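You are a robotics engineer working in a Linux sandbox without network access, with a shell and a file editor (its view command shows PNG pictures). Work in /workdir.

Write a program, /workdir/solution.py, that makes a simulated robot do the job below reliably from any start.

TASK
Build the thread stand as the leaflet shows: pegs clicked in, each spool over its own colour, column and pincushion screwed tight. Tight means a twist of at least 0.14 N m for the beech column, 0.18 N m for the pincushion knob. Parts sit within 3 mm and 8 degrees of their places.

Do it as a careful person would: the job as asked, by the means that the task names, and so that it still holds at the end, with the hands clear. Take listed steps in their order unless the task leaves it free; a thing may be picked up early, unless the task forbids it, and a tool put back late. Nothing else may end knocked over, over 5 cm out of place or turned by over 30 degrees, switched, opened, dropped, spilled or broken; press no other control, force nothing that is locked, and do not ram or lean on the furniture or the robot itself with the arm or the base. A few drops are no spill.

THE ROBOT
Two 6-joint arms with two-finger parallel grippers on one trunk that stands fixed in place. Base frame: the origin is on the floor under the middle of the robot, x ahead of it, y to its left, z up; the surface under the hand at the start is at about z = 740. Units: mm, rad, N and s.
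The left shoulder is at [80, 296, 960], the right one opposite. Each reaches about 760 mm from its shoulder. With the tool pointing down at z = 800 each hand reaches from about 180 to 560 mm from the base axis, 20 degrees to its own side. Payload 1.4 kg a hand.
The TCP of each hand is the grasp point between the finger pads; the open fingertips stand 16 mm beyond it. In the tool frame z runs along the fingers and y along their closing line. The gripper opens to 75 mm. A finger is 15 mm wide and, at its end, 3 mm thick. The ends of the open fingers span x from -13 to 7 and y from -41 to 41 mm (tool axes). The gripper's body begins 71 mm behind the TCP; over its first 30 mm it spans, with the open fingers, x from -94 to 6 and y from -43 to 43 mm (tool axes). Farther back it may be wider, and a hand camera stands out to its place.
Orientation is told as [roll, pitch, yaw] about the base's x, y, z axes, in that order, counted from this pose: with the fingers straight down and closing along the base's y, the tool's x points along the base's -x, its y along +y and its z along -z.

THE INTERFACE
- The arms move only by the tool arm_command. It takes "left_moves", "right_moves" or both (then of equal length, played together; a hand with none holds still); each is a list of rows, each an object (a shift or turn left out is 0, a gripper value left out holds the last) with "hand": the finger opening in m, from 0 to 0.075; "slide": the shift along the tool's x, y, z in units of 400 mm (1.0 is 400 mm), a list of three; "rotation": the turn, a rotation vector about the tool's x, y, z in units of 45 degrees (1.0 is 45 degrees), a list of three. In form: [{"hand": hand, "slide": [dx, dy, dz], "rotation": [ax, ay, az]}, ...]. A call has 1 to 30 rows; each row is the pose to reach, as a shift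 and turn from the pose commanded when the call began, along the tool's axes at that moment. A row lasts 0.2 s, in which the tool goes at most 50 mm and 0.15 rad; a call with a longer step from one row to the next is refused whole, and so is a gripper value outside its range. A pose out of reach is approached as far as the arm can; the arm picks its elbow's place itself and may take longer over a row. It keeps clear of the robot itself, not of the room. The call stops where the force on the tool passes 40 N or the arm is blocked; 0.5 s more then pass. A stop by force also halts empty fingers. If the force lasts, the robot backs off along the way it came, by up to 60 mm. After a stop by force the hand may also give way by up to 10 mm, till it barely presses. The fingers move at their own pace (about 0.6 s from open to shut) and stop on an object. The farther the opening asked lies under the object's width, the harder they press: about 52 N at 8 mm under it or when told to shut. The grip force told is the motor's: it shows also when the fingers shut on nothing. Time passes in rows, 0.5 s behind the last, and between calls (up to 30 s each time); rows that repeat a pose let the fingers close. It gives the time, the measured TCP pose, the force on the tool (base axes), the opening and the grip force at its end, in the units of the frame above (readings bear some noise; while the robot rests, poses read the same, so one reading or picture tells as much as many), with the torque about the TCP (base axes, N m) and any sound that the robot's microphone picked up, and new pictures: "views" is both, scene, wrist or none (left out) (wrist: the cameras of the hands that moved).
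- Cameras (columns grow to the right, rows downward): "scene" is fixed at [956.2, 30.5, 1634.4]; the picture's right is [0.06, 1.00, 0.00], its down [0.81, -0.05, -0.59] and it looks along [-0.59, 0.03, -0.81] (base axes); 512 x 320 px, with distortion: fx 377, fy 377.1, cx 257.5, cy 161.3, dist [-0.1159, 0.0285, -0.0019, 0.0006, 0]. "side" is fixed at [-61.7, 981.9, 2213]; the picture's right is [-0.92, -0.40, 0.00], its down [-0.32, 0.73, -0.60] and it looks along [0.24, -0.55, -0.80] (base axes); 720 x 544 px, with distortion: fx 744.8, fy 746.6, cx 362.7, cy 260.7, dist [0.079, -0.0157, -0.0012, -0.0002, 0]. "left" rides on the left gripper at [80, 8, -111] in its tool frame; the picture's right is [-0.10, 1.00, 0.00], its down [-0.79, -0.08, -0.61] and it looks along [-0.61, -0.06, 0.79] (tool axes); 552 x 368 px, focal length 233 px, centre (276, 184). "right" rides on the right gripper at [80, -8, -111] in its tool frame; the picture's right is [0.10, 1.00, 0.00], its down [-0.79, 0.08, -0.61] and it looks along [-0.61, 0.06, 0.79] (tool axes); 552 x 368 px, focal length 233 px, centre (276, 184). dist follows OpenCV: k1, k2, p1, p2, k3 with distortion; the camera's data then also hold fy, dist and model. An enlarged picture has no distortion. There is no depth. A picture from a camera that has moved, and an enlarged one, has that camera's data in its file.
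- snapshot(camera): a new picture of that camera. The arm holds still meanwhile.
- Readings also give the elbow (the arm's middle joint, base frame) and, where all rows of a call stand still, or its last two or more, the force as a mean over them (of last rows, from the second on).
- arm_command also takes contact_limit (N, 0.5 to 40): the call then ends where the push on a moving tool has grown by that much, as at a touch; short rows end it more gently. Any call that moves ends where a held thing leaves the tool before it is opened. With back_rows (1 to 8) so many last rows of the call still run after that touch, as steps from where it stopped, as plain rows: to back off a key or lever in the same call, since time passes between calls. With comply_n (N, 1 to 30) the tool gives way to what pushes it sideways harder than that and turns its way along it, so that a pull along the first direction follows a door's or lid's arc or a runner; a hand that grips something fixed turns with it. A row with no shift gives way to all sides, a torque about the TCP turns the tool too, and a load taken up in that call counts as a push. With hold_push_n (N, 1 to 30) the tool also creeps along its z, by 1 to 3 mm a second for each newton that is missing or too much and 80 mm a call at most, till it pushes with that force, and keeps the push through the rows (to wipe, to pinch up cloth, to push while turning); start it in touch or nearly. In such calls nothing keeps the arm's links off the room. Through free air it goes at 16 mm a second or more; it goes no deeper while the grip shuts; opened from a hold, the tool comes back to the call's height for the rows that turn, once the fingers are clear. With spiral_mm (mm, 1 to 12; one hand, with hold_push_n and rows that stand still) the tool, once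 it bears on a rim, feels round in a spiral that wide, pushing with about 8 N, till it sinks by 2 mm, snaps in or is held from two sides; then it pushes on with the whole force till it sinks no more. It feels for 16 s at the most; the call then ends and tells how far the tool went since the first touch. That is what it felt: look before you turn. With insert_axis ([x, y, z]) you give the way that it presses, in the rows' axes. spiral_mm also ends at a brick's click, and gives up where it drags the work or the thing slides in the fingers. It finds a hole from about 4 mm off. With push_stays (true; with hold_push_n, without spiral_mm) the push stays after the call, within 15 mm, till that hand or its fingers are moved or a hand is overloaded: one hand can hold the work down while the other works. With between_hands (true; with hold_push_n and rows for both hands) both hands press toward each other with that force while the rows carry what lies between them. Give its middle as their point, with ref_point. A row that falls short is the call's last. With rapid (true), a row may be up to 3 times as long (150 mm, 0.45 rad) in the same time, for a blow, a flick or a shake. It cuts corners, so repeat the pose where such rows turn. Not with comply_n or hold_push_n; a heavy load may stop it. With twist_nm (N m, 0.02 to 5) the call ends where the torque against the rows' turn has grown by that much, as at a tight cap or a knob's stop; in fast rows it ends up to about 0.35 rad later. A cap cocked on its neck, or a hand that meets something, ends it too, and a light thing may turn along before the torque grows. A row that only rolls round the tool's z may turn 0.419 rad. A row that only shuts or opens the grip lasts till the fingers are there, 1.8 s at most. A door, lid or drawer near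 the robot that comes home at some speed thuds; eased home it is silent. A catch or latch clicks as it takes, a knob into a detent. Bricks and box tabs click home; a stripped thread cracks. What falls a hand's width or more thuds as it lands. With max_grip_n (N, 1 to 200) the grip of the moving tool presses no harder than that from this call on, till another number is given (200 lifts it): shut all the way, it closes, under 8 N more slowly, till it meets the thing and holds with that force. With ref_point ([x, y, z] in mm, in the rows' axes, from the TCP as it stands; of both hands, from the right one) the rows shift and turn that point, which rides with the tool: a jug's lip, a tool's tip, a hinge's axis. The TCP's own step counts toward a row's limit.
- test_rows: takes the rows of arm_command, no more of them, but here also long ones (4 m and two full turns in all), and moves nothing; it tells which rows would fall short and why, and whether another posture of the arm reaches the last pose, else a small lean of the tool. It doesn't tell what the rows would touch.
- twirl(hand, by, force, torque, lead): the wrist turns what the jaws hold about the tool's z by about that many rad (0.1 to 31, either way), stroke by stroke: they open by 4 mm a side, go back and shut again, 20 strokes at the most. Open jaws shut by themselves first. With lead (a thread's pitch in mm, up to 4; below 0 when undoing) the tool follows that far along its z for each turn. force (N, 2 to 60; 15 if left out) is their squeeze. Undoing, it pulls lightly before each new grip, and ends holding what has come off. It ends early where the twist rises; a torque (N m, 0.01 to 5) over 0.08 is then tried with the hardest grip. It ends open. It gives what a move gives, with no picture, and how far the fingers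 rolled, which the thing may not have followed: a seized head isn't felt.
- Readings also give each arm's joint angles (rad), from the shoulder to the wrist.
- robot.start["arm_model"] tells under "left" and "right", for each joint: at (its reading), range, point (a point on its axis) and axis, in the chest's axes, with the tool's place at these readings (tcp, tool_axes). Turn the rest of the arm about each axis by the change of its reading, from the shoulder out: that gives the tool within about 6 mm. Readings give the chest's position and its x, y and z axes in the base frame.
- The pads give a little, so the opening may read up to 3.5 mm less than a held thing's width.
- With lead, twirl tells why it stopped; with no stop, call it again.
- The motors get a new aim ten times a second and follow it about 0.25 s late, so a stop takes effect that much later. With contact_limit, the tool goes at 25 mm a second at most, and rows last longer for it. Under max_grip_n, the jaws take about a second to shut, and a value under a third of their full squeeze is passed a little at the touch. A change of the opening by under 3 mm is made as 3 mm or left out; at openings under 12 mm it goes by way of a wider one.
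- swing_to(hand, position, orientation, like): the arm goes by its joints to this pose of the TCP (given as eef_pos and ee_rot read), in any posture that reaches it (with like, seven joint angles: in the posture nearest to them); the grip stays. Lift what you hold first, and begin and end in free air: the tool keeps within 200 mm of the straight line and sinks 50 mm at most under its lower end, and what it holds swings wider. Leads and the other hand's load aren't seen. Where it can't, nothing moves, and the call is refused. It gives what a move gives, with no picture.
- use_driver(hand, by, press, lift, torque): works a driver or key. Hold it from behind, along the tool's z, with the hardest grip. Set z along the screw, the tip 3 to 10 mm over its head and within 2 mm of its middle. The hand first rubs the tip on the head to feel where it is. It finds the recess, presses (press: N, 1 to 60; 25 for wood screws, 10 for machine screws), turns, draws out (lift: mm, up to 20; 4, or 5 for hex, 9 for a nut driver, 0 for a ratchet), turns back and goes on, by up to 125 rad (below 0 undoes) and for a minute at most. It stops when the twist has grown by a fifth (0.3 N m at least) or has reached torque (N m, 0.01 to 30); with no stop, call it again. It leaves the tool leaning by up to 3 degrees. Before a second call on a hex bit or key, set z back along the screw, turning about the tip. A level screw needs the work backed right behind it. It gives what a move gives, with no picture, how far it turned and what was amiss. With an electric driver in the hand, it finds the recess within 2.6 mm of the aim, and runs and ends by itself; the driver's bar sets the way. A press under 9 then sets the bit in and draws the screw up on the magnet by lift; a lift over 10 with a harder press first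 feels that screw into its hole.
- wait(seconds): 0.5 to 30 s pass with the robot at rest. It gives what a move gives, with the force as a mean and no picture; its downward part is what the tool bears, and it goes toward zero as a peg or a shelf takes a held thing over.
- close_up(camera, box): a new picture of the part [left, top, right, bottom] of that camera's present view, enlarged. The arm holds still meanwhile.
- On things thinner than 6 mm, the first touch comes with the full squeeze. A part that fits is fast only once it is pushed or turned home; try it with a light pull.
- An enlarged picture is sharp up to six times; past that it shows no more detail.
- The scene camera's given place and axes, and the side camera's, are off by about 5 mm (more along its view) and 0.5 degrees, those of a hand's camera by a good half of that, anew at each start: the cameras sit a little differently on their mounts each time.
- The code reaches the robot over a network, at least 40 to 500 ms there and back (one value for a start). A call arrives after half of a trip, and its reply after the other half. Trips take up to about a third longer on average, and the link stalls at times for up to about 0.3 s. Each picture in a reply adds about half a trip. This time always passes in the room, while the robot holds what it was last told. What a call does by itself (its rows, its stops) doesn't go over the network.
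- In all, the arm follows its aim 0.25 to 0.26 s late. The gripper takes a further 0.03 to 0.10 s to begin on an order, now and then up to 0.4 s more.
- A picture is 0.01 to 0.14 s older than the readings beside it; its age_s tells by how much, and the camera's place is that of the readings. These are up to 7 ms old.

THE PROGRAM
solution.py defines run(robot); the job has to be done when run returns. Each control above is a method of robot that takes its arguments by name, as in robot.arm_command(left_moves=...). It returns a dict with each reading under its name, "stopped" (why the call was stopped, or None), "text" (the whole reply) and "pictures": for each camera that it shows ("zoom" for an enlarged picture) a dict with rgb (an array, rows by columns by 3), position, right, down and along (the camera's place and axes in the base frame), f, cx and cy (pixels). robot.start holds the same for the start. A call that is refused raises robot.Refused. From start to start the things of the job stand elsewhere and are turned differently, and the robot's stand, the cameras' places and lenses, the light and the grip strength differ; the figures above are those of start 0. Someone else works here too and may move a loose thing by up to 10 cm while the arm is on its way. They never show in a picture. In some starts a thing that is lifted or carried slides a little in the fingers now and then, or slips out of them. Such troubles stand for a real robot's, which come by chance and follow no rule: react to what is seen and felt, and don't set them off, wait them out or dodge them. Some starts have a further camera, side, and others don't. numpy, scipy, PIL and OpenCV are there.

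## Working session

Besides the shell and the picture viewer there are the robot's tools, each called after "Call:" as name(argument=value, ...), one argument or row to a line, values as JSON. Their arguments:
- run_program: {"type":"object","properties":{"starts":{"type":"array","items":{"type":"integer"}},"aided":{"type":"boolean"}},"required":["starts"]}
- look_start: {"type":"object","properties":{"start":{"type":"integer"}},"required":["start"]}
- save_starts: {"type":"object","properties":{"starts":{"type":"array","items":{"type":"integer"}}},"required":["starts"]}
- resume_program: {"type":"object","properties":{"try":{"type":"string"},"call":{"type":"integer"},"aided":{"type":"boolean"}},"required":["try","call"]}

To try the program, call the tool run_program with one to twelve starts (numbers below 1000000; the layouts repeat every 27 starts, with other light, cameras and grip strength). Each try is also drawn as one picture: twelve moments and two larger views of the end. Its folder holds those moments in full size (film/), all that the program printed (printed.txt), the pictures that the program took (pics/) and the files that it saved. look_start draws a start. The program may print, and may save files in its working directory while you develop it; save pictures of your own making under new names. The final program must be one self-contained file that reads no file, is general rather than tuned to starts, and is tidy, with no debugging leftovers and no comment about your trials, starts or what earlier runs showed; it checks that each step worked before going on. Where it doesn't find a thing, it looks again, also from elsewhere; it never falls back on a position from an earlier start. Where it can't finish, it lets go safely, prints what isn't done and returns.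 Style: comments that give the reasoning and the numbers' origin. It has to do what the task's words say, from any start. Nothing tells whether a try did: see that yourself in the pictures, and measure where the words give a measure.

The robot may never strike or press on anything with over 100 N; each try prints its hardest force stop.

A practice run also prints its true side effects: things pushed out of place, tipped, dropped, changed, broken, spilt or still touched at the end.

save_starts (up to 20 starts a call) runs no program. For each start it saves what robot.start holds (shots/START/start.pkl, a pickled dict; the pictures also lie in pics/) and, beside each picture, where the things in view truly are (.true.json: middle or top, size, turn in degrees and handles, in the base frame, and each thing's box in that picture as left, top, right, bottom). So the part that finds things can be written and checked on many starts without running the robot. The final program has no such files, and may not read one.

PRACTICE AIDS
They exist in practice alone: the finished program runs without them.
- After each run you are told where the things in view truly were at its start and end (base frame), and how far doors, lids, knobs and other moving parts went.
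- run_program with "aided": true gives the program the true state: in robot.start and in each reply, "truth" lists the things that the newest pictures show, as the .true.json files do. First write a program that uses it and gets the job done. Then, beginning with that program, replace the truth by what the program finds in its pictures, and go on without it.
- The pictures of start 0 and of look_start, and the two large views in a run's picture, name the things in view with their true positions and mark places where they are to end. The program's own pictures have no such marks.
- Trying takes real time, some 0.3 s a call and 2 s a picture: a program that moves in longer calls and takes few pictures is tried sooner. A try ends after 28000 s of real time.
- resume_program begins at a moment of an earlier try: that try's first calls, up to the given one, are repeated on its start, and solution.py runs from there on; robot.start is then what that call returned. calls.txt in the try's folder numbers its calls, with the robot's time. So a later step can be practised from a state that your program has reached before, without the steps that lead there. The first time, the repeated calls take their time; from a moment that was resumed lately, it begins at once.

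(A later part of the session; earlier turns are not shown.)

```bash
cd /workdir && cat src/p3_parts.py src/p4_vision.py
```

```text
# ---------------------------------------------------------------------------------------- the parts

class Shape:
    """A thing as upright cylinders: rows of x, y, radius, bottom, top, each with its marks.

    The marks say which edges show in a picture: t the top rim, b the bottom rim, s the two sides,
    d the outline of a dome. A cylinder without height is a hole's mouth or a painted disc.
    """

    def __init__(self, *layers):
        self.solids = np.array([(0, 0, *layer[:3]) for layer in layers], float).reshape(-1, 5)
        self.marks = [layer[3] for layer in layers]

    def plus(self, other, *places):
        """This shape together with a copy of another at each place."""
        whole = Shape()
        whole.solids = np.vstack([self.solids] + [other.solids + (x, y, 0, z, z) for x, y, z in places])
        whole.marks = self.marks + other.marks * len(places)
        return whole

    def behind(self, solids):
        """This shape together with cylinders that only hide it."""
        whole = Shape()
        whole.solids, whole.marks = np.vstack([self.solids, solids]), self.marks + [""] * len(solids)
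        return whole

    @property
    def radius(self):
        return (norm(self.solids[:, :2], axis=1) + self.solids[:, 2]).max()

    @property
    def top(self):
        return self.solids[:, 4].max()

    def rims(self):
        """Points round the top and the bottom of each cylinder."""
        return np.vstack([np.c_[(x, y) + circle(radius, int(radius) + 4), np.full(int(radius) + 4, z)]
                          for x, y, radius, bottom, top in self.solids for z in (bottom, top)])

    def edges(self, eye, step):
        """Points, step apart, on the edges as seen from eye: places, directions and edge numbers."""
        found = []
        for (x, y, radius, bottom, top), marks in zip(self.solids, self.marks):
            count = max(10, int(2 * np.pi * radius / step))
            ring = np.c_[circle(1.0, count), np.zeros(count)]
            for mark, z in (("b", bottom), ("t", top)):
                if mark in marks:
                    found.append(((x, y, z) + radius * ring, np.cross(Z, ring)))
            towards = eye - (x, y, bottom)
            if "s" in marks and norm(towards[:2]) > 1.2 * radius:
                count = max(2, int(0.7 * (top - bottom) / step))
                rise = np.outer((np.arange(count) + 0.5) / count * (top - bottom), Z)
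                for side in (1, -1):
                    angle = np.arctan2(towards[1], towards[0]) + side * np.arccos(radius / norm(towards[:2]))
                    foot = np.array([x + radius * np.cos(angle), y + radius * np.sin(angle), bottom])
                    found.append((foot + rise, np.tile(side * Z, (count, 1))))
            if "d" in marks:
                # Scaled to a unit ball, the outline is the circle where the sight lines touch.
                scale = np.array([radius, radius, top - bottom])
                far = norm(towards / scale)
                axes = np.linalg.svd((towards / scale)[None])[2]
                points = towards / scale / far ** 2 + np.sqrt(1 - 1 / far ** 2) * ring[:, :2] @ axes[1:]
                upper = points[:, 2] > 0
                found.append(((x, y, bottom) + points[upper] * scale, np.cross(towards / scale, points[upper]) * scale))
        numbers = np.repeat(np.arange(len(found)), [len(points) for points, _ in found])
        directions = np.vstack([directions for _, directions in found])
        return np.vstack([points for points, _ in found]), directions / norm(directions, axis=1)[:, None], numbers


def blocked(points, eye, solids):
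    """Which sight lines from the points to eye pass through one of the upright cylinders."""
    solids = solids[solids[:, 4] > solids[:, 3]] + (0, 0, -0.15, 0.15, -0.15)   # no face hides its own rim
    sight = eye - points
    offset = points[:, None, :2] - solids[:, :2]
    flat = (sight[:, :2] ** 2).sum(1)[:, None] + 1e-9
    middle = -(offset * sight[:, None, :2]).sum(2) / flat
    square = middle ** 2 - ((offset ** 2).sum(2) - solids[:, 2] ** 2) / flat
    half = np.sqrt(np.maximum(square, 0))
    low, high = ((solids[:, column] - points[:, 2:]) / (sight[:, 2:] + 1e-9) for column in (3, 4))
    enters = np.maximum(np.maximum(middle - half, np.minimum(low, high)), 0)
    leaves = np.minimum(np.minimum(middle + half, np.maximum(low, high)), 1)
    return (enters < leaves).any(1)


def gap(points, solids):
    """The least distance from a cloud of points (or from each of a stack of clouds) to the cylinders."""
    least = np.full(points.shape[:-2], 1000.0)
    for x, y, radius, bottom, top in solids:
        beside = np.hypot(points[..., 0] - x, points[..., 1] - y) - radius
        beyond = np.maximum(points[..., 2] - top, bottom - points[..., 2])
        distance = np.hypot(np.maximum(beside, 0), np.maximum(beyond, 0)) + np.minimum(np.maximum(beside, beyond), 0)
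        least = np.minimum(least, distance.min(-1))
    return least


class Kind:
    """What is the same for all things of one sort."""

    def __init__(self, name, shape, count, width=0.0, hold=0.0, lead=0.0, drop=0.0, twist=0.0,
                 foot=743.0, sides=0, band=None, reversible=False):
        self.name, self.shape, self.count = name, shape, count
        self.width, self.hold = width, hold      # across where it is gripped; how high the pads take it
        self.lead, self.drop = lead, drop        # how high over its seat it meets its pin, and is let go
        self.twist = twist                       # what counts as tight, if it is screwed on
        self.foot = foot                         # the height in the room at which it stands
        self.sides = sides                       # in how many positions it looks alike; 0 for round things
        self.band = band                         # radius, bottom and top of its coloured part
        self.reversible = reversible             # either end may be up

    def attitudes(self, tilts):
        """Its poses on the ground at the origin, tilted by these angles towards all sides."""
        spins = about(Z, np.arange(0, 2 * np.pi / self.sides, 0.5) if self.sides else np.zeros(1))
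        poses = []
        for tilt in tilts:
            ways = np.arange(0, 2 * np.pi if tilt else 0.1, np.pi / (6 if self.shape.top < 30 else 12))
            if self.reversible and tilt == np.pi / 2:
                ways = ways[ways < np.pi - 0.01]
            if self is PEG and tilt == np.pi / 2:
                tilt += np.arctan((9 - 3.5) / 48)            # a peg lies on its collar and its tip
            pose = about(Y, tilt) @ shift(-self.shape.top / 2 * Z)
            pose[2, 3] -= carry(pose, self.shape.rims())[:, 2].min()
            poses.extend((about(Z, ways)[:, None] @ pose @ spins).reshape(-1, 4, 4))
        return np.array(poses)


class Thing:
    """A thing stands by itself or rides on a host: an arm, or the part that it is mounted on."""

    def __init__(self, kind, pose, colour=None):
        self.kind, self.colour = kind, colour
        self.host, self.own = None, pose          # own is the pose in the host's axes
        self.slots = None                         # its place among the calibration's unknowns

    def __str__(self):
        return f"{self.colour} {self.kind.name}" if self.colour else self.kind.name

    @property
    def pose(self):
        return self.own if self.host is None else self.host.pose @ self.own

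    @pose.setter
    def pose(self, pose):
        self.own = pose if self.host is None else inv(self.host.pose) @ pose

    def attach(self, host):
        pose, self.host, self.slots = self.pose, host, None
        self.pose = pose

    @property
    def mounted(self):
        return isinstance(self.host, Thing)

    @property
    def place(self):
        return self.pose[:3, 3]

    @property
    def middle(self):
        return carry(self.pose, self.kind.shape.top / 2 * Z[None])[0]

    @property
    def upright(self):
        return tilt_of(self.pose) < 0.1

    def solids(self):
        """Its cylinders in the room; a thing that lies is covered by a row of upright ones."""
        solids, pose, bulge = self.kind.shape.solids, self.pose, 0
        if not self.upright:
            solids = np.array([(x, y, radius, z, z) for x, y, radius, bottom, top in solids
                               for z in np.linspace(bottom, top, int((top - bottom) / max(radius, 4)) + 2)])
            bulge = solids[:, 2] * np.sin(tilt_of(pose))
        low, high = (carry(pose, solids[:, [0, 1, column]]) for column in (3, 4))
        return np.c_[low[:, :2], solids[:, 2], low[:, 2] - bulge, high[:, 2] + bulge]


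# The sizes were measured in close pictures from several sides. A part's origin is the middle of its
# foot; the base's is the middle of its top face.
TABLE, TRAY = 740.0, 744.0
WORK_AREA = ((160, 760), (-660, 660))      # in x and y: as far as the arms reach on the table
# The discs' and threads' colours in the hand cameras, as logarithms of red and of blue over green.
HUES = {"red": (0.97, -0.27), "yellow": (0.22, -1.05), "green": (-0.3, -0.41), "blue": (-0.36, 0.3), "white": (0.02, -0.03)}
SOCKETS = np.c_[circle(62.0, 5), np.zeros(5)]
SHELF_PINS = np.c_[circle(35.0, 3), np.zeros(3)]

BASE = Kind("base", Shape((89.8, -22.4, -4.2, "b"), (86, -4.2, -0.4, "t"),
                          (15.8, -0.4, 3.1, "bt"), (3, 3.1, 17.7, "s"))
            .plus(Shape((21.5, 0, 0, "t"), (8.8, 0, 12.3, "bts"), (4.05, 12.1, 12.1, "t")), *SOCKETS),
            1, foot=762.4, sides=5)
COLUMN = Kind("column", Shape((13.3, 0, 7.4, "bs"), (13.3, 7.4, 62.4, "bs"), (13.3, 62.4, 70, "bts"),
                              (2.75, 70, 102, "bs"), (1.8, 102, 104, "t")),
              1, width=26.6, hold=42.0, lead=14.6, drop=4.5, twist=0.14)
PEG = Kind("peg", Shape((3.5, 0, 9.65, ""), (9, 9.65, 17.2, "bts"), (4.03, 17.2, 63, "s"),
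                        (2.6, 63, 67, "t")),
           5, width=8.0, hold=26.0, lead=9.7, foot=746.8)
SPOOL = Kind("spool", Shape((14.95, 0, 3, "bt"), (14.45, 5.6, 37, "bs"), (14.95, 37, 39, "b"),
                            (14.95, 40, 40, "t"), (5.52, 40, 40, "t"), (4.57, 39.05, 39.05, "t")),
             5, width=29.0, hold=25.0, lead=49.8, drop=4.0, band=(14.5, 9, 33), reversible=True)
SHELF = Kind("shelf", Shape((47, 0, 6.9, "bt"), (11, 6.9, 22, "bts"), (3.8, 22, 22, "t"))
             .plus(Shape((2.57, 6.9, 23, "s"), (1.67, 23, 25.7, "t")), *SHELF_PINS),
             1, width=22.0, hold=17.0, lead=34.0, drop=2.0, sides=3)
BOBBIN = Kind("bobbin", Shape((10.47, 0, 1.05, "bt"), (9.85, 1.05, 11.05, "s"), (10.47, 11.05, 11.45, "b"),
                              (10.47, 12, 12, "t"), (3.9, 12, 12, "t"), (3.25, 11.35, 11.35, "t")),
              3, width=21.0, hold=8.0, lead=18.8, drop=4.0, band=(9.9, 2.5, 8), reversible=True)
CUSHION = Kind("pincushion", Shape((20, 0, 14.1, "bts"), (19, 14.1, 21, "b"), (19.4, 18, 35, "d")),
               1, width=40.0, hold=10.0, lead=12.0, drop=4.0, twist=0.18, band=(19.4, 17, 24))
PARTS = (COLUMN, PEG, SPOOL, SHELF, BOBBIN, CUSHION)


# ---------------------------------------------------------------------------------------- the hand's bulk
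# In the tool's axes, from the robot's description and from pictures of one hand taken by the other.

FINGER_Z = (16, 0, -9, -20, -26, -44, -56)
FINGER_FRONT = (-6, -19, -27, -38, -45, -68, -90)      # the back edge is straight, at x = 7
FINGER_THICK = (3, 6, 7, 12, 15, 27, 27)
BOXES = (((-94, 10), (-45, 45), (-150, -60)),          # the gripper's body
         ((10, 70), (-10, 10), (-135, -118)),          # the camera's bracket
         ((62, 108), (-30, 30), (-143, -98)))          # the camera


def finger_points(opening, step=6.0):
    points = []
    for z in np.linspace(FINGER_Z[0], FINGER_Z[-1], int(72 / step) + 1):
        front, thick = (np.interp(-z, np.negative(FINGER_Z), values) for values in (FINGER_FRONT, FINGER_THICK))
        across = np.linspace(0, thick, int(thick / step / 1.5) + 2) + opening / 2
        layer = grid(np.linspace(7, front, int((7 - front) / step) + 2), across, [z])
        rim = np.isin(layer[:, 0], (7, front)) | np.isin(layer[:, 1], across[[0, -1]])
        points.append(layer[rim])
    return np.vstack(points)


def box_points(limits, step=11.0):
    points = grid(*(np.linspace(low, high, int((high - low) / step) + 2) for low, high in limits))
    return points[(points[:, 2] == limits[2][1]) | np.isin(points[:, 0], limits[0])]


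def hand_points(opening):
    finger = finger_points(opening)
    return np.vstack([finger, finger * (1, -1, 1), *map(box_points, BOXES)])


def hand_faces(opening):
    """The faces of the convex pieces that can stand in the hand camera's sight."""
    finger = finger_points(opening, 12.0)
    pieces = [piece * (1, side, 1) for side in (1, -1) for piece in (finger[finger[:, 2] > -21], finger[finger[:, 2] < -19])]
    pieces.append(grid((-94, 12), (-62, 62), (-150, -68)))
    return [np.unique(ConvexHull(piece).equations.round(6), axis=0) for piece in pieces]


def behind_hand(points, eye, faces):
    """Which sight lines, in the tool's axes, pass through the hand."""
    hidden = np.zeros(len(points), bool)
    for planes in faces:
        start, end = points @ planes[:, :3].T + planes[:, 3] - 0.3, eye @ planes[:, :3].T + planes[:, 3] - 0.3
        crossing = start / (start - end + 1e-12)
        enters = np.where(start > 0, np.where(end > 0, np.inf, crossing), 0).max(1)
        leaves = np.where((end > 0) & (start <= 0), crossing, 1).min(1)
        hidden |= enters < leaves
    return hidden


# ---------------------------------------------------------------------------------------- seeing

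class Sighting:
    """A fitted pose with its covariance, and the share of the model's edges that the picture bears out."""

    def __init__(self, pose, covariance, support, coverage):
        self.pose, self.covariance, self.support, self.coverage = pose, covariance, support, coverage
        self.quality = support * min(1.0, coverage / 0.85)


class View:
    """A picture of a hand camera, with the arm's state when it was taken."""

    def __init__(self, arm, rgb, focal, centre):
        self.arm, self.rgb, self.focal, self.centre = arm, rgb, focal, centre
        self.q, self.faces = arm.q, hand_faces(arm.opening)
        self.size = np.array(rgb.shape[1::-1])
        # Edges are weighed against the brightness round them; the 25 keeps the grain in the darks down.
        self.image = cv2.GaussianBlur(rgb.astype(np.float32) + 25, (0, 0), 0.8)
        self.grain = None
        self.refresh()

    @classmethod
    def take(cls, arm, points):
        """An enlarged picture that just holds these points of the room."""
        local = carry(inv(arm.tool() @ arm.true_lens(arm.errors)), points)
        pixels = np.clip(local[:, :2] / np.maximum(local[:, 2:], 1) * arm.focal + arm.centre, 0, arm.size)
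        half = arm.size / 2 * np.clip((np.ptp(pixels, axis=0) / arm.size).max(), 1 / 6, 1)   # sharp up to six times
        middle = np.clip((pixels.min(0) + pixels.max(0)) / 2, half, arm.size - half)
        box = np.round(np.r_[middle - half, middle + half]).astype(int).tolist()
        picture = arm.robot.close_up(camera=arm.side, box=box)["pictures"]["zoom"]
        return cls(arm, np.asarray(picture["rgb"]), picture["f"], np.array([picture["cx"], picture["cy"]]))

    def refresh(self):
        """Places the camera by the calibration as it now stands."""
        self.tool = self.arm.tool(self.q)
        self.camera = self.tool @ self.arm.true_lens(self.arm.errors)
        self.eye = self.camera[:3, 3]

    def reduced(self, point, pixels_per_mm):
        """The same view, no finer than so many pixels to a millimetre at a point."""
        scale = pixels_per_mm * norm(point - self.eye) / self.focal
        if scale > 0.9:
            return self
        view = View.__new__(View)
        view.__dict__.update(self.__dict__, focal=self.focal * scale, centre=self.centre * scale, grain=None)
        view.image = cv2.GaussianBlur(cv2.resize(self.image, None, fx=scale, fy=scale, interpolation=cv2.INTER_AREA), (0, 0), 0.7)
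        view.size = np.array(view.image.shape[1::-1])
        return view

    def project(self, points):
        local = (points - self.eye) @ self.camera[:3, :3]
        return local[..., :2] / np.maximum(local[..., 2:], 1) * self.focal + self.centre - 0.5

    def sample(self, image, pixels, border=cv2.BORDER_REPLICATE):
        flat = pixels.astype(np.float32).reshape(len(pixels), -1, 2)
        return cv2.remap(image, flat, None, cv2.INTER_LINEAR, borderMode=border).reshape(*pixels.shape[:-1], -1)

    def shows(self, points, solids=None):
        """Which points lie in the picture, and neither behind the hand nor behind the cylinders."""
        pixels = self.project(points)
        seen = (pixels > 3).all(1) & (pixels < self.size - 4).all(1)
        to_tool = inv(self.tool)
        seen &= ~behind_hand(carry(to_tool, points), carry(to_tool, self.eye[None])[0], self.faces)
        return seen if solids is None else seen & ~blocked(points, self.eye, solids)

    def hue(self, points, solids):
        """The colour at those of the points that show, as logarithms of red and blue over green; or None."""
        points = points[self.shows(points, solids)]
        if len(points) < 3:
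            return None
        red, green, blue = np.log(self.sample(self.image, self.project(points))).T
        return np.median([red - green, blue - green], axis=1) - self.arm.cast

    def band_hue(self, kind, pose, solids):
        """The colour of a part's thread or velvet."""
        radius, bottom, top = kind.band
        eye = carry(inv(pose), self.eye[None])[0]
        angles, heights = grid(np.arctan2(eye[1], eye[0]) + span(0.75, 0.25), np.linspace(bottom, top, 5)).T
        points = np.c_[radius * np.cos(angles), radius * np.sin(angles), heights]
        return self.hue(carry(pose, points[~blocked(points, eye, kind.shape.solids)]), solids)

    def outline(self, shape, pose, spacing):
        """The edge points of a shape that it doesn't hide itself, in its axes, with their normals in the picture."""
        eye = carry(inv(pose), self.eye[None])[0]
        points, directions, numbers = shape.edges(eye, spacing * norm(eye) / self.focal)
        keep = ~blocked(points, eye, shape.solids[["d" not in marks for marks in shape.marks]])
        points, directions = points[keep], directions[keep]
        along = self.project(carry(pose, points + 0.05 * directions)) - self.project(carry(pose, points))
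        return points, along[:, ::-1] * (1, -1) / (norm(along, axis=1)[:, None] + 1e-12), numbers[keep]

    def edges_across(self, pixels, normals, reach):
        """The edges that cross each normal within reach pixels: how far out, and how clear (0 to 1)."""
        steps = np.arange(-reach - 2, reach + 3.0)
        lines = pixels[:, None] + steps[:, None] * normals[:, None]
        sideways = (normals[:, ::-1] * (1, -1))[:, None]
        profile = sum(self.sample(self.image, lines + offset * sideways) for offset in (-2, 0, 2)) / 3
        slope = (profile[:, 2:] - profile[:, :-2]) / 2 / profile.mean(1, keepdims=True)
        grey = slope.mean(2)
        # Changes of hue count double: shadows change the brightness alone.
        strength = np.sqrt(grey ** 2 + 4 * ((slope - grey[..., None]) ** 2).mean(2))
        before, peak, after = strength[:, :-2], strength[:, 1:-1], strength[:, 2:]
        offsets = steps[2:-2] + np.clip(0.5 * (before - after) / np.minimum(before - 2 * peak + after, -1e-9), -0.5, 0.5)
        return offsets, ((peak > before) & (peak >= after)) * peak ** 2 / (peak ** 2 + 0.03 ** 2)

    def fit(self, shape, pose, spreads, solids=None, reaches=(6, 3, 3), expected=None):
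        """Moves a shape from a first pose onto the picture's edges.

        spreads (a covariance of shift and turn) says how far it may stray from the expected pose.
        """
        expected = pose if expected is None else expected
        prior = inv(spreads)
        for reach in reaches:
            points, normals, _ = self.outline(shape, pose, 5.0)
            seen = self.shows(carry(pose, points), solids)
            if seen.sum() < 12:
                return Sighting(pose, spreads, 0.0, 0.0)
            points, normals = points[seen], normals[seen]
            pixels = self.project(carry(pose, points))
            offsets, clarity = self.edges_across(pixels, normals, reach)
            rows = np.arange(len(points))
            # Each point follows the clearest edge near it, and "near" narrows from round to round.
            for near in np.geomspace(0.6 * reach, max(0.2 * reach, 0.6), 5):
                places = carry(pose, points)
                errors = offsets - ((self.project(places) - pixels) * normals).sum(1)[:, None]
                weights = clarity * np.exp(-0.5 * (errors / near) ** 2)
                best = weights.argmax(1)
                weights, errors = weights[rows, best], errors[rows, best]
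                local = (places - self.eye) @ self.camera[:3, :3]
                pull = np.c_[normals, -(normals * local[:, :2]).sum(1) / local[:, 2]] * self.focal / local[:, 2:]
                pull = pull @ self.camera[:3, :3].T
                slope = np.c_[pull, np.cross(places - pose[:3, 3], pull)]
                weighted = slope.T * weights / 4                     # neighbouring points err alike
                covariance = inv(weighted @ slope + prior)
                pose = displaced(pose, covariance @ (weighted @ errors - prior @ difference(pose, expected)))
        return Sighting(pose, covariance, weights.mean(), seen.mean())

    def scan(self, shape, pose, offsets, solids=None):
        """How well the picture's edges run along a shape's outline (up to 0.5), for each shift of its pose."""
        if self.grain is None:
            smooth = cv2.GaussianBlur(np.log(self.image), (0, 0), 1.0)
            across, down = (cv2.Sobel(smooth, -1, *order) / 8 for order in ((1, 0), (0, 1)))
            across, down = (2 * slope - slope.mean(2, keepdims=True) for slope in (across, down))
            xx, xy, yy = (across * across).mean(2), (across * down).mean(2), (down * down).mean(2)
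            self.grain = cv2.GaussianBlur(np.dstack([xx - yy, 2 * xy]) / (xx + yy + 0.015 ** 2)[..., None], (0, 0), 1.2)
        points, normals, _ = self.outline(shape, pose, 5.0)
        points = carry(pose, points)
        seen = self.shows(points, solids)
        if seen.sum() <= 0.3 * len(seen):
            return np.zeros(len(offsets))
        pick = np.flatnonzero(seen)[::seen.sum() // 150 + 1]
        doubled = np.c_[normals[pick, 0] ** 2 - normals[pick, 1] ** 2, 2 * normals[pick, 0] * normals[pick, 1]]
        grain = self.sample(self.grain, self.project(points[pick] + offsets[:, None]), cv2.BORDER_CONSTANT)
        return np.einsum("ijk,jk->i", grain, doubled) / len(pick) / 2


def spread(shift_mm, turn_rad):
    """A covariance of shift and turn from spreads, given for all three axes alike or for each."""
    return np.diag(np.r_[np.broadcast_to(shift_mm, 3), np.broadcast_to(turn_rad, 3)] ** 2.0)


def peaks(scores, places, apart, count):
    """The indices of the best scores whose places lie apart."""
    scores, best = scores.copy(), []
    while len(best) < count and scores.max() > 0:
        best.append(scores.argmax())
        scores[norm(places - places[best[-1]], axis=1) < apart] = 0
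    return best


def search(view, shape, starts, offsets, spreads, solids, tries=3):
    """The best fit of a shape among the start poses shifted by the offsets."""
    # Finer than 4.5 pixels to a millimetre, a picture only adds the facets and the grain of things.
    coarse, middling, fine = (view.reduced(starts[0][:3, 3], pixels)
                              for pixels in (sharpness(shape), 1.6 * sharpness(shape), 4.5))
    scores = np.concatenate([coarse.scan(shape, start, offsets, solids) for start in starts])
    poses = (shift(offsets) @ np.array(starts)[:, None]).reshape(-1, 4, 4)
    landmarks = carry(poses, np.array([[0, 0, 0], [0, 0, shape.top]])).reshape(-1, 6)
    best, expected = Sighting(starts[0], spreads, 0.0, 0.0), starts[0]
    for index in peaks(scores, landmarks, 5 / sharpness(shape), tries):
        rough = coarse.fit(shape, poses[index], spreads, solids, (6, 4))
        sighting = middling.fit(shape, rough.pose, spreads, solids, (4, 3), poses[index])
        if sighting.support > best.support:
            best, expected = sighting, poses[index]
    # A flange has two edges a millimetre apart, and the fit may have settled on the wrong one.
    starts = shift(np.outer((0, -0.8, 0.8), view.camera[:3, 1])) @ best.pose
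    return max((fine.fit(shape, start, spreads, solids, (5, 3, 3), expected) for start in starts),
               key=lambda sighting: sighting.support)


def sharpness(shape):
    """Pixels to a millimetre for a search: enough for the outline, too few for the thread's texture."""
    return float(np.clip(40 / shape.radius, 0.7, 2.0))


def sweep(view, kind, attitudes, solids, count):
    """The best sightings of a kind of thing, in any of these attitudes, anywhere on the table in a view."""
    shape, step = kind.shape, 2.5 / sharpness(kind.shape)
    # The outline is worked out once for each tile of 40 mm, and shifted about within it.
    cells = round(40 / step)
    offsets = grid(*[(np.arange(cells) - (cells - 1) / 2) * step] * 2, [0])
    tiles = grid(*(np.arange(low, high, cells * step) for low, high in WORK_AREA), [kind.foot if tilt_of(attitudes[0]) < 0.1 else TRAY - 1])
    pixels = view.project(tiles + shape.top / 2 * Z)
    tiles = tiles[(pixels > -20).all(1) & (pixels < view.size + 20).all(1) & (gap(tiles[:, None], solids) > -25)]
    if not len(tiles):
        return []
    coarse = view.reduced(tiles.mean(0), sharpness(shape))
    starts = (shift(tiles)[:, None] @ attitudes).reshape(-1, 4, 4)
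    scores = np.concatenate([coarse.scan(shape, start, offsets, solids) for start in starts])
    middles = (carry(starts, np.array([[0, 0, shape.top / 2]])) + offsets).reshape(-1, 3)
    scores[gap(middles[:, None] * (1, 1, 0) + (TRAY + 8) * Z, solids) < 0.7 * min(shape.radius, shape.top)] = 0
    sightings = []
    for index in peaks(scores, middles, 8, count):
        start = shift(offsets[index % len(offsets)]) @ starts[index // len(offsets)]
        spreads = spread((10, 10, 3), (0.03, 0.03, 0.3) if tilt_of(start) < 0.1 else 0.2)
        rough = coarse.fit(shape, start, spreads, solids, (5, 3))
        sightings.append(view.fit(shape, rough.pose, spreads, solids, (4, 3), start))
    return sightings
```

```bash
cd /workdir && cat src/p5_bench.py src/p6_find.py src/p7_plan.py src/dev.py build.py
```

```text
# ---------------------------------------------------------------------------------------- the work place

class Bench:
    """The two arms and what is known to stand before them."""

    CHEST = 130.0          # the robot's own front reaches this far ahead
    SIGHT = np.array([-np.sin(0.3), 0, np.cos(0.3)])   # the middle of the camera's sector that the fingers leave free
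    # The share of a model's edges that a picture has to bear out. Things that are there reach 0.45 to 0.8.
    CREDIBLE = 0.4

    def __init__(self, robot):
        self.calibration = Calibration()
        self.arms = [Arm(robot, side, self.calibration) for side in ("left", "right")]
        self.base = Thing(BASE, shift([430, 0, BASE.foot]))      # until it is found: in the middle of the arms' reach
        self.things = [self.base]
        self.discs = None                                        # the colours under the sockets
        self.working = None
        # The hands travel above this: at first above the tallest part, the column.
        self.floor = TRAY + COLUMN.shape.top

    def solids(self, *without):
        return np.vstack([np.zeros((0, 5))] + [thing.solids() for thing in self.things if thing not in without])

    def loose(self, kind):
        return [thing for thing in self.things if thing.kind is kind and thing.host is None]

    # ---- moving about

    def clearance(self, tools, points, solids, floor=TRAY):
        """How near points that ride with the tool come to anything, for each of the tool's poses."""
        cloud = carry(tools, points)
        # The fingertips have to go down to the table; the rest stays above the trays' rims.
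        floor = floor + np.interp(points[:, 2], (-10, 10), (8, -15))
        room = np.minimum((cloud[..., 2] - floor).min(-1), (cloud[..., 0] - self.CHEST).min(-1))
        low, high = cloud.reshape(-1, 3).min(0) - 30, cloud.reshape(-1, 3).max(0) + 30
        near = ((solids[:, :2] + solids[:, 2:3] > low[:2]) & (solids[:, :2] - solids[:, 2:3] < high[:2])).all(1)
        near &= (solids[:, 4] > low[2]) & (solids[:, 4] > solids[:, 3])
        return np.minimum(room, gap(cloud, solids[near]))

    @staticmethod
    def bulk(arm, opening):
        """Points all over a hand and what it holds, in the tool's axes."""
        points = hand_points(opening)
        return np.vstack([points, carry(arm.held.own, arm.held.kind.shape.rims())]) if arm.held else points

    def park(self, arm):
        self.travel(arm, shift([270, 470 * arm.sign, 980]) @ hand_turn(0.7 * arm.sign, 0))

    def use(self, arm):
        """Gives the space to this arm: the other one goes out to its own side."""
        if self.working is not arm:
            self.park(self.arms[arm is self.arms[0]])
            self.working = arm

    def travel(self, arm, pose, opening=None):
        """Takes the tool up, across and down to a pose, high enough to pass everything by 25 mm."""
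        points, solids = self.bulk(arm, max(arm.opening, opening or 0)), self.solids(arm.held)
        ends = unfold(np.array([arm.q, arm.joints(pose)]))
        heights = np.array([arm.tool()[2, 3], pose[2, 3]])
        ways = []
        for rise in (0, 15, 30, 50, 75, 100, 135, 170):
            tops = ends + np.outer(heights.max() + rise - heights, np.eye(6)[2])
            way = np.vstack([np.linspace(ends[0], tops[0], 8), np.linspace(*tops, 24), np.linspace(tops[1], ends[1], 8)])
            way = np.clip(fold(way, least_bend=0.15), LOWEST + 0.05, HIGHEST - 0.05)
            ways.append((self.clearance(arm.tool(way[8:-8]), points, solids, self.floor).min(), way))
            if ways[-1][0] >= 25:
                break
        way = max(ways, key=lambda one: one[0])[1]
        steps = difference(chain(way[1:]), chain(way[:-1]))
        length = np.r_[0, np.cumsum(np.maximum(norm(steps[:, :3], axis=1), 320 * norm(steps[:, 3:], axis=1)) + 1e-6)]
        marks = length[-1] * ease(int(length[-1] / 26) + 4)
        arm.glide(np.array([np.interp(marks, length, angles) for angles in way.T]).T, opening)

    def viewpoint(self, arm, target, distance, yaw=0.0, lean=0.2):
        """The pose nearest to the wished one from which the hand camera has the target in free sight.

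        yaw counts from the line between the arm's shoulder and the target.
        """
        options = grid(span(1.5, 0.15), np.arange(-0.1, 0.75, 0.1), distance * np.array([0.85, 1, 1.2, 1.45]))
        outward = target - arm.mount[:3, 3]
        turns = hand_turn(np.arctan2(outward[1], outward[0]) + options[:, 0], options[:, 1])
        tools = shift(target) @ turns @ shift(-np.outer(options[:, 2], self.SIGHT) - arm.lens[:3, 3])
        cost = abs(options[:, 0] - yaw) + 2 * abs(options[:, 1] - lean) + 3 * abs(np.log(options[:, 2] / distance))
        cost[arm.margin(tools) < 0.05] = np.inf
        points, solids = self.bulk(arm, arm.WIDEST), self.solids(arm.held)
        for index in np.argsort(cost)[:np.isfinite(cost).sum()]:
            if self.clearance(tools[index], points, solids, self.floor) > 25:
                return tools[index]
        raise Setback(f"the {arm.side} hand can't get a view of {np.round(target)}")

    def face(self, arm, target, distance, yaw=0.0, lean=0.2):
        """Takes a hand's camera to where it sees a target."""
        self.use(arm)
        self.travel(arm, self.viewpoint(arm, target, distance, yaw, lean), None if arm.held else arm.WIDEST)

    def nearest_arm(self, place):
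        return min(self.arms, key=lambda arm: norm(place - arm.mount[:3, 3]) - 60 * (arm is self.working))

    # ---- looking at a thing

    def look(self, arm, thing, around):
        """A picture that holds a thing and so many millimetres round it."""
        shape = thing.kind.shape
        ring = circle(shape.radius + around, 8)
        ends = (shape.solids[:, 3].min() - (0 if thing.upright else around), shape.top + (0 if thing.upright else around))
        return View.take(arm, carry(thing.pose, np.vstack([np.c_[ring, np.full(8, z)] for z in ends])))

    def credible(self, view, kind, sighting):
        """Whether a sighting is good enough to act on. Bobbins and pincushion also have to be pink or red."""
        if sighting.support < self.CREDIBLE or sighting.coverage < (0.08 if kind is BASE else 0.25):
            return False
        return kind not in (BOBBIN, CUSHION) or reddish(view.band_hue(kind, sighting.pose, None))

    def sight_base(self, view, radius, yaws=(0.0,), depth=0.0):
        """Looks for the base in a view, behind what has been mounted on it."""
        mounted = [thing for thing in self.things if thing.mounted]
        to_base = inv(self.base.pose)
        shape = BASE.shape.behind(np.vstack([np.zeros((0, 5))] + [Thing(part.kind, to_base @ part.pose).solids() for part in mounted]))
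        step = 2.5 / sharpness(shape)
        return search(view, shape, self.base.pose @ about(Z, np.array(yaws)),
                      grid(span(radius, step), span(radius, step), span(depth, 4 * step)),
                      spread((20, 20, 5 + depth), (0.06, 0.06, 0.2)), self.solids(self.base, *mounted))

    def spot_base(self, arm, radius=10.0):
        """Measures the base from where the hand is. Returns False if it isn't where it was."""
        view = self.look(arm, self.base, radius)
        sighting = self.sight_base(view, radius, span(radius / 90, 0.16))
        seen(view, "base", self.base, sighting)  #dev
        return self.credible(view, BASE, sighting) and self.learn(view, self.base, sighting)

    def spot(self, arm, thing, radius):
        """Measures a loose part from where the hand is. Returns False if it isn't where it was."""
        view, shape = self.look(arm, thing, radius + 4), thing.kind.shape
        step = 2.5 / sharpness(shape)
        spreads = spread((20, 20, 5), (0.03, 0.03, 0.2) if thing.upright else 0.15)
        starts = thing.pose @ about(Z, span(0.3, 0.15) if thing.kind.sides else np.zeros(1))
        sighting = search(view, shape, starts, grid(span(radius, step), span(radius, step), [0]), spreads, self.solids(thing))
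        seen(view, "spot", thing, sighting)  #dev
        return self.credible(view, thing.kind, sighting) and self.learn(view, thing, sighting)

    def inspect(self, arm, part, high):
        """Fits a mounted part, which can only lie on its pin's axis, to within high mm of its height."""
        view, shape = self.look(arm, part, 4 + high / 2), part.kind.shape
        yaws = np.arange(0, 2 * np.pi / part.kind.sides, 0.1) if part.kind.sides else np.zeros(1)
        sighting = search(view, shape, part.pose @ about(Z, yaws - yaws.mean()), grid([0], [0], span(high, 1.0)),
                          spread((0.7, 0.7, 0.7 + high), (0.01, 0.01, 0.2)), self.solids(part))
        seen(view, "inspect", part, sighting)  #dev
        return sighting if sighting.support > self.CREDIBLE - 0.05 and sighting.coverage > 0.15 else None

    def gauge(self, arm):
        """Measures how the part sits in the fingers: first as it did, then as if it had slid or swung."""
        part, shape = arm.held, arm.held.kind.shape
        for slide, swing in ((4, 0), (14, 0.6)):
            view = self.look(arm, part, slide + 3)
            axes = np.kron(np.eye(2), view.tool[:3, :3])
            pivot = shift(pad(0))
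            starts = view.tool @ pivot @ about(Y, span(swing, 0.1)) @ inv(pivot) @ part.own
            spreads = axes @ spread((slide / 2, 2, slide / 2), (0.02, 0.05, 0.02)) @ axes.T
            if part.kind.sides:
                spreads += spread(0.0, (0, 0, 0.1))
            offsets = grid(span(slide + 1, 1.25), span(2.5, 1.25), span(slide, 4)) @ axes[:3, :3].T
            sighting = search(view, shape, starts, offsets, spreads, None)
            seen(view, "held", part, sighting)  #dev
            if sighting.support > self.CREDIBLE:
                part.own = inv(view.tool) @ sighting.pose
                return
        raise Setback(f"the {part} doesn't show in the fingers")

    def learn(self, view, thing, sighting):
        """Takes a thing's pose from a sighting; one that stands upright also corrects the calibration."""
        if tilt_of(sighting.pose) > 0.1 and thing is not self.base:
            thing.pose, thing.slots = sighting.pose if thing.kind.sides else unspun(sighting.pose), None
            return True
        arm, calibration = view.arm, self.calibration
        relative = inv(view.camera) @ sighting.pose
        # The distance comes from the size in the picture, and the models' radii are good to about 0.1 mm.
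        ray = sighting.pose[:3, 3] - view.eye
        noise = 4 * sighting.covariance + spread(0.0, 0.3 / thing.kind.shape.radius)
        noise[:3, :3] += np.outer(ray, ray) * (0.12 / thing.kind.shape.radius + 0.001) ** 2

        def misfit(unknowns):
            errors, place = unknowns[:, :-4], unknowns[:, -4:]
            pose = arm.true_tool(errors, view.q) @ arm.true_lens(errors) @ relative
            return difference(pose, shift(place[:, :3]) @ about(Z, place[:, 3]))

        def update():
            return calibration.update(np.r_[arm.slots, thing.slots], misfit, noise + calibration.UNEXPLAINED)

        if thing.slots is None or not update():
            note("      new slots", thing, thing.slots is None)  #dev
            # A new thing, or one that has been moved: only its height is known. Loose parts stand on
            # the table or a tray, 4 mm apart.
            thing.slots = calibration.enrol([*sighting.pose[:2, 3], thing.kind.foot, yaw_of(sighting.pose)],
                                            [100, 100, 0.3 if thing.kind in (BASE, PEG) else 4, 1])
            if not update():
                note("      REJECTED", thing)  #dev
                thing.slots = None
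                if thing is self.base:
                    return False
        for other in self.things:
            if other.slots is not None:
                other.pose = shift(calibration.state[other.slots[:3]]) @ about(Z, calibration.state[other.slots[3]])
        # The next move starts from this very posture, so this sighting counts for more than the filter's
        # mean. The filter only lends it the height and the knowledge that the thing stands level.
        view.refresh()
        pose = view.camera @ relative
        if thing.slots is not None:
            level = shift([*pose[:2, 3], thing.place[2]]) @ about(Z, yaw_of(pose))
            doubt = np.diag([1.0 + calibration.covariance[thing.slots[2], thing.slots[2]], 0.003 ** 2, 0.003 ** 2])
            pose = displaced(pose, noise[:, 2:5] @ np.linalg.solve(noise[2:5, 2:5] + doubt, difference(level, pose)[2:5]))
        thing.pose = shift(pose[:3, 3]) @ about(Z, yaw_of(pose))
        return True


def reddish(hue):
    """Wood, trays and steel lie below 0 in the sum of both hues, whatever the light; pink thread above 0.25."""
    return hue is None or hue.sum() > 0.13


# ---------------------------------------------------------------------------------------- finding things

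def disc_hues(bench, view, pose):
    """The colours round the five sockets of a base at this pose; None where one is hidden."""
    solids = Thing(BASE, pose).solids()
    ring = np.c_[circle(18.5, 24), np.zeros(24)]
    return [view.hue(carry(pose, ring + socket), np.vstack([solids, bench.solids(bench.base)])) for socket in SOCKETS]


def find_base(bench, arm):
    """Searches the base round where it was. It looks alike from five sides, but for its colours."""
    base, last = bench.base, bench.base.place
    for aside, yaw in ((0, 0), (0, 0.8), (200, 0), (-200, 0), (0, -0.8)):
        base.pose = shift(last + aside * Y - base.place) @ base.pose
        bench.face(arm, base.place, 400, yaw, 0.3)
        view = bench.look(arm, base, 150)
        sighting = bench.sight_base(view, 150, span(np.pi / 5, 0.16), depth=14)
        seen(view, "find", base, sighting)  #dev
        hues = disc_hues(bench, view, sighting.pose)
        shown = [index for index, hue in enumerate(hues) if hue is not None]
        if not bench.credible(view, BASE, sighting) or len(shown) < (2 if bench.discs else 5):
            continue
        if bench.discs is None:
            distances = norm(np.array(hues)[:, None] - np.array(list(HUES.values())), axis=2)
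            bench.discs = [list(HUES)[index] for index in linear_sum_assignment(distances ** 2)[1]]
        fifths = np.argmin([sum(norm(hues[index] - HUES[bench.discs[index - fifths]]) for index in shown)
                            for fifths in range(5)])
        sighting.pose = sighting.pose @ about(Z, fifths * 2 * np.pi / 5)
        if bench.learn(view, base, sighting):
            return
    base.pose = shift(last - base.place) @ base.pose
    raise Setback("the base can't be found")


def calibrate(bench, arm):
    """Shows an arm's camera the base from four very different postures, which brings out the arm's errors."""
    find_base(bench, arm)
    for distance, yaw, lean in ((290, -1.1, 0), (290, 1.1, 0), (300, 0, 0.55)):
        bench.face(arm, bench.base.place, distance, yaw, lean)
        if not bench.spot_base(arm, 30):
            find_base(bench, arm)
    hues = disc_hues(bench, bench.look(arm, bench.base, 0), bench.base.pose)
    # Yellow is left out: how much blue it shows depends on the exposure.
    casts = [hue - HUES[name] for hue, name in zip(hues, bench.discs) if hue is not None and name != "yellow"]
    arm.cast = arm.cast + np.median(casts or [(0, 0)], axis=0)


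def overview(bench, arm, x, y, yaw=0.0):
    """A picture of the table 150 mm round a place."""
    target = np.array([x, y, TRAY])
    bench.face(arm, target, 360, yaw, 0.25)
    view = View.take(arm, np.c_[circle(150, 8), np.zeros(8)] + target)
    seen(view, "survey")  #dev
    return view


def overviews(bench, arm, yaw=0.0):
    """Overlapping pictures of all that an arm can reach on its half of the table."""
    for x, y in ((320, 90), (320, 310), (380, 500), (570, 470), (590, 270), (590, 70)):
        try:
            yield overview(bench, arm, x, y * arm.sign, yaw)
        except Setback as setback:
            print(setback)


def candidates(bench, views, kinds, tilts):
    """What may be loose parts of these kinds in the views, the likeliest first."""
    found, solids = [], bench.solids()
    for view in views:
        view.refresh()
        for kind in kinds:
            for sighting in sweep(view, kind, kind.attitudes(tilts), solids, kind.count + 2):
                hue = view.band_hue(kind, sighting.pose, solids) if kind.band else None
                if sighting.quality > 0.3 and (kind is SPOOL or reddish(hue)):
                    found.append((sighting.quality, Thing(kind, sighting.pose, colour_of(kind, hue))))
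    return [thing for _, thing in sorted(found, key=lambda one: -one[0])]


def colour_of(kind, hue):
    return min(HUES, key=lambda name: norm(hue - HUES[name])) if kind is SPOOL and hue is not None else None


def welcome(bench, thing):
    """Whether a part that has been sighted is one of those still missing, in a place that is free."""
    alike = [other for other in bench.things if other.kind is thing.kind and other.colour == thing.colour]
    missing = len(alike) < (bool(thing.colour) if thing.kind is SPOOL else thing.kind.count)
    axis = carry(thing.pose, np.outer((0.2, 0.5, 0.8), thing.kind.shape.top * Z))
    return missing and gap(axis, bench.solids()) > min(0.7 * thing.kind.shape.radius, 0.4 * thing.kind.width)


def survey(bench):
    """Calibrates both arms and notes all parts that stand upright. Each is looked at closely before it is taken."""
    views = []
    for arm in bench.arms[::-1]:
        calibrate(bench, arm)
        views.extend(overviews(bench, arm))
    for thing in candidates(bench, views, PARTS, [0.0]):
        thing.pose = shift(thing.place) @ about(Z, yaw_of(thing.pose))
        if welcome(bench, thing):
            bench.things.append(thing)
            note("found", thing, thing.place, truth_of(bench, thing))  #dev
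    bench.floor = TRAY + 30                      # above the trays' rims and whatever may lie about


def confirm(bench, thing):
    """Takes a close look at a likely part, in whatever way it may stand, lean or lie."""
    kind, arm = thing.kind, bench.nearest_arm(thing.place)
    for yaw, lean in ((0.0, 0.1), (0.9, 0.4)):
        middle = thing.middle
        bench.face(arm, middle, 220 + kind.shape.top / 2, yaw, lean)
        view = View.take(arm, middle + (max(kind.shape.radius, kind.shape.top / 2) + 16) * grid(*[(-1, 1)] * 3))
        starts = shift([*middle[:2], TRAY - 1]) @ kind.attitudes([0.0, 0.4, 0.8, np.pi / 2])
        sighting = search(view, kind.shape, [thing.pose, *starts], grid(span(12, 1.5), span(12, 1.5), [0]),
                          spread((10, 10, 6), 0.2), bench.solids(), tries=8)
        seen(view, "confirm", thing, sighting)  #dev
        if sighting.support > bench.CREDIBLE + 0.05 and bench.credible(view, kind, sighting):
            thing.colour = colour_of(kind, view.band_hue(kind, sighting.pose, bench.solids()) if kind.band else None)
            return bench.learn(view, thing, sighting)
    return False


def hunt(bench, kind, colour, near=None):
    """Searches for a missing part: round a place if one is given, then everywhere, then from other sides."""
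    def rounds():
        if near is not None:
            for yaw in (0.0, 1.0):
                yield [overview(bench, bench.nearest_arm(near), *near[:2], yaw)]
        for yaw in (0.0, 0.9):
            for arm in sorted(bench.arms, key=lambda arm: arm is not bench.working):
                yield list(overviews(bench, arm, yaw))

    for views in rounds():
        tried = []
        for thing in candidates(bench, views, [kind], [0.0, np.pi / 2] + [0.6] * (kind is BOBBIN)):
            if len(tried) < 3 and welcome(bench, thing) and all(norm(thing.middle - place) > 15 for place in tried):
                tried.append(thing.middle)
                if confirm(bench, thing) and welcome(bench, thing):
                    bench.things.append(thing)
                    note("hunted", thing, thing.place, np.degrees(tilt_of(thing.pose)), truth_of(bench, thing))  #dev
                    if thing.colour == colour:
                        return
    raise Setback(f"no {Thing(kind, None, colour)} can be found")


# ---------------------------------------------------------------------------------------- choosing grips

YAWS = np.radians(np.arange(0, 360, 10))
LEANS = np.radians(np.arange(-60, 61, 5))
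PICK_PLAY, RELEASE_PLAY = 18.0, 10.0      # the fingers open this much wider than the part


def pad(lean):
    """The point of the pads that goes onto a part's axis, set so that a leaning axis stays between them."""
    return np.array([0.5 + 4 * np.sin(lean), 0.0, 11.0])


def grips(kind, lean):
    """The tool's poses round a part, in the part's axes."""
    return shift(kind.hold * Z) @ hand_turn(YAWS, lean) @ shift(-pad(lean))


def rate(bench, arm, tools, opening, solids, watch):
    """The cost of working at each of these poses; infinite where the arm can't or the hand doesn't fit."""
    cost = np.full(len(tools), np.inf)
    margin = arm.margin(tools)
    able = margin > 0
    if able.any():
        tools, q = tools[able], arm.joints(tools[able])
        room = bench.clearance(tools, hand_points(opening), solids)
        eyes = (tools @ arm.lens)[:, :3, 3]
        hidden = np.array([blocked(watch, eye, solids).mean() for eye in eyes])
        cost[able] = (np.where(room > 2, 4 * np.maximum(1 - room / 14, 0) ** 2, np.inf) + 2 * hidden
                      + np.maximum(1 - margin[able] / 0.3, 0) + 0.1 * q[:, ROLL] ** 2)
    return cost


def rate_picks(bench, arm, thing, lean):
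    """The grips on a thing at one lean, and their costs."""
    kind, own = thing.kind, grips(thing.kind, lean)
    tools = thing.pose @ own
    watch = carry(thing.pose, kind.shape.rims()[::4])
    cost = rate(bench, arm, tools, kind.width + PICK_PLAY, bench.solids(thing), watch)
    able = np.flatnonzero(np.isfinite(cost))
    if len(able):
        points = hand_points(kind.width + 8)
        fits = gap(carry(own[able], points), kind.shape.solids) > 1.5
        fits &= carry(tools[able], points)[..., 2].min(1) > carry(thing.pose, kind.shape.rims())[:, 2].min() - 1
        cost[able[~fits]] = np.inf
    return own, cost


def rate_places(bench, arm, kind, grasp, seat, depth):
    """The tool's poses that set a part, held as grasp says, on a seat, and their costs.

    It goes on straight from depth above.
    """
    tools = seat @ about(Z, YAWS) @ inv(grasp)
    watch = carry(seat, np.c_[circle(kind.shape.radius + 3, 8), np.full(8, depth + 1)])
    cost = rate(bench, arm, tools, kind.width + RELEASE_PLAY, bench.solids(), watch)
    margin = arm.margin(shift(depth * Z) @ tools)
    return tools, np.where(margin > 0, cost + np.maximum(1 - margin / 0.3, 0), np.inf)
# ---- dev hooks
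import pickle, time
np.set_printoptions(linewidth=200, suppress=True, precision=2)
LOG = []
def dump_view(v, tag, **more):
    LOG.append(dict(tag=tag, side=v.arm.side, rgb=v.rgb, focal=v.focal, centre=v.centre, q=v.q, opening=v.arm.opening, errors=v.arm.errors.copy(), **more))
def save_log(robot, **more):
    start = dict(robot.start)
    pickle.dump(dict(log=LOG, start=start, **more), open('log.pkl', 'wb'))
def true_things(robot, name): return [t for t in robot.start['truth'] if name in t['name']]
class Spy:
    """logs every call's text (without the readings) to texts.txt"""
    def __init__(s, robot):
        s.r = robot; s.start = robot.start; s.Refused = robot.Refused; s.n = 0; s.t0 = time.time(); s.f = open('texts.txt', 'w'); s.truth = robot.start.get('truth'); s.last = robot.start
    def __getattr__(s, name):
        def call(**kw):
            s.n += 1
            r = getattr(s.r, name)(**kw)
            if r.get('truth'): s.truth = r['truth']
            if 'clock' in r: s.last = r
            keep = [l for l in r['text'].split('\n') if not l.startswith(('left_', 'right_', 'chest', 'clock')) and 'allow a turn' not in l and 'of its own' not in l]
            rows = [len(v) for k, v in kw.items() if k.endswith('moves')]
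            s.f.write(f"{s.n} {time.time()-s.t0:.1f} {name} {rows} t={r.get('clock')} {r.get('stopped')} | {' | '.join(keep)}\n"); s.f.flush()
            return r
        return call
_note = open('notes.txt', 'w') if __name__ != 'lib' else None
def note(*a): print(*a, file=_note, flush=True)
def tell(robot, *names):
    note('   truth', [(t['name'][-6:], t['centre'], t['yaw'], t['tilt']) for t in robot.truth if any(n in t['name'] for n in names)])
def err(arm, pose):
    e = difference(arm.tool(), pose); return f'{e[:3]} {np.degrees(e[3:])}'
def state(arm): return f'z {arm.tool()[2,3]:.1f} F {arm.force} M {arm.moment} w {arm.opening} lag {((arm.command-arm.q)*1e3).round() if arm.command is not None else None}'
import sys,glob
src=''.join(open(f).read() for f in sorted(glob.glob('/workdir/src/p[0-9]*.py')))
clean=''.join(l for l in src.splitlines(True) if not l.rstrip().endswith('#dev'))
open('/workdir/lib.py','w').write(clean)
if len(sys.argv)==1: src=clean
for n in sys.argv[1:]: src+='\n\n'+open(f'/workdir/src/{n}.py').read()
open('/workdir/solution.py','w').write(src)
compile(src,'solution.py','exec')
```

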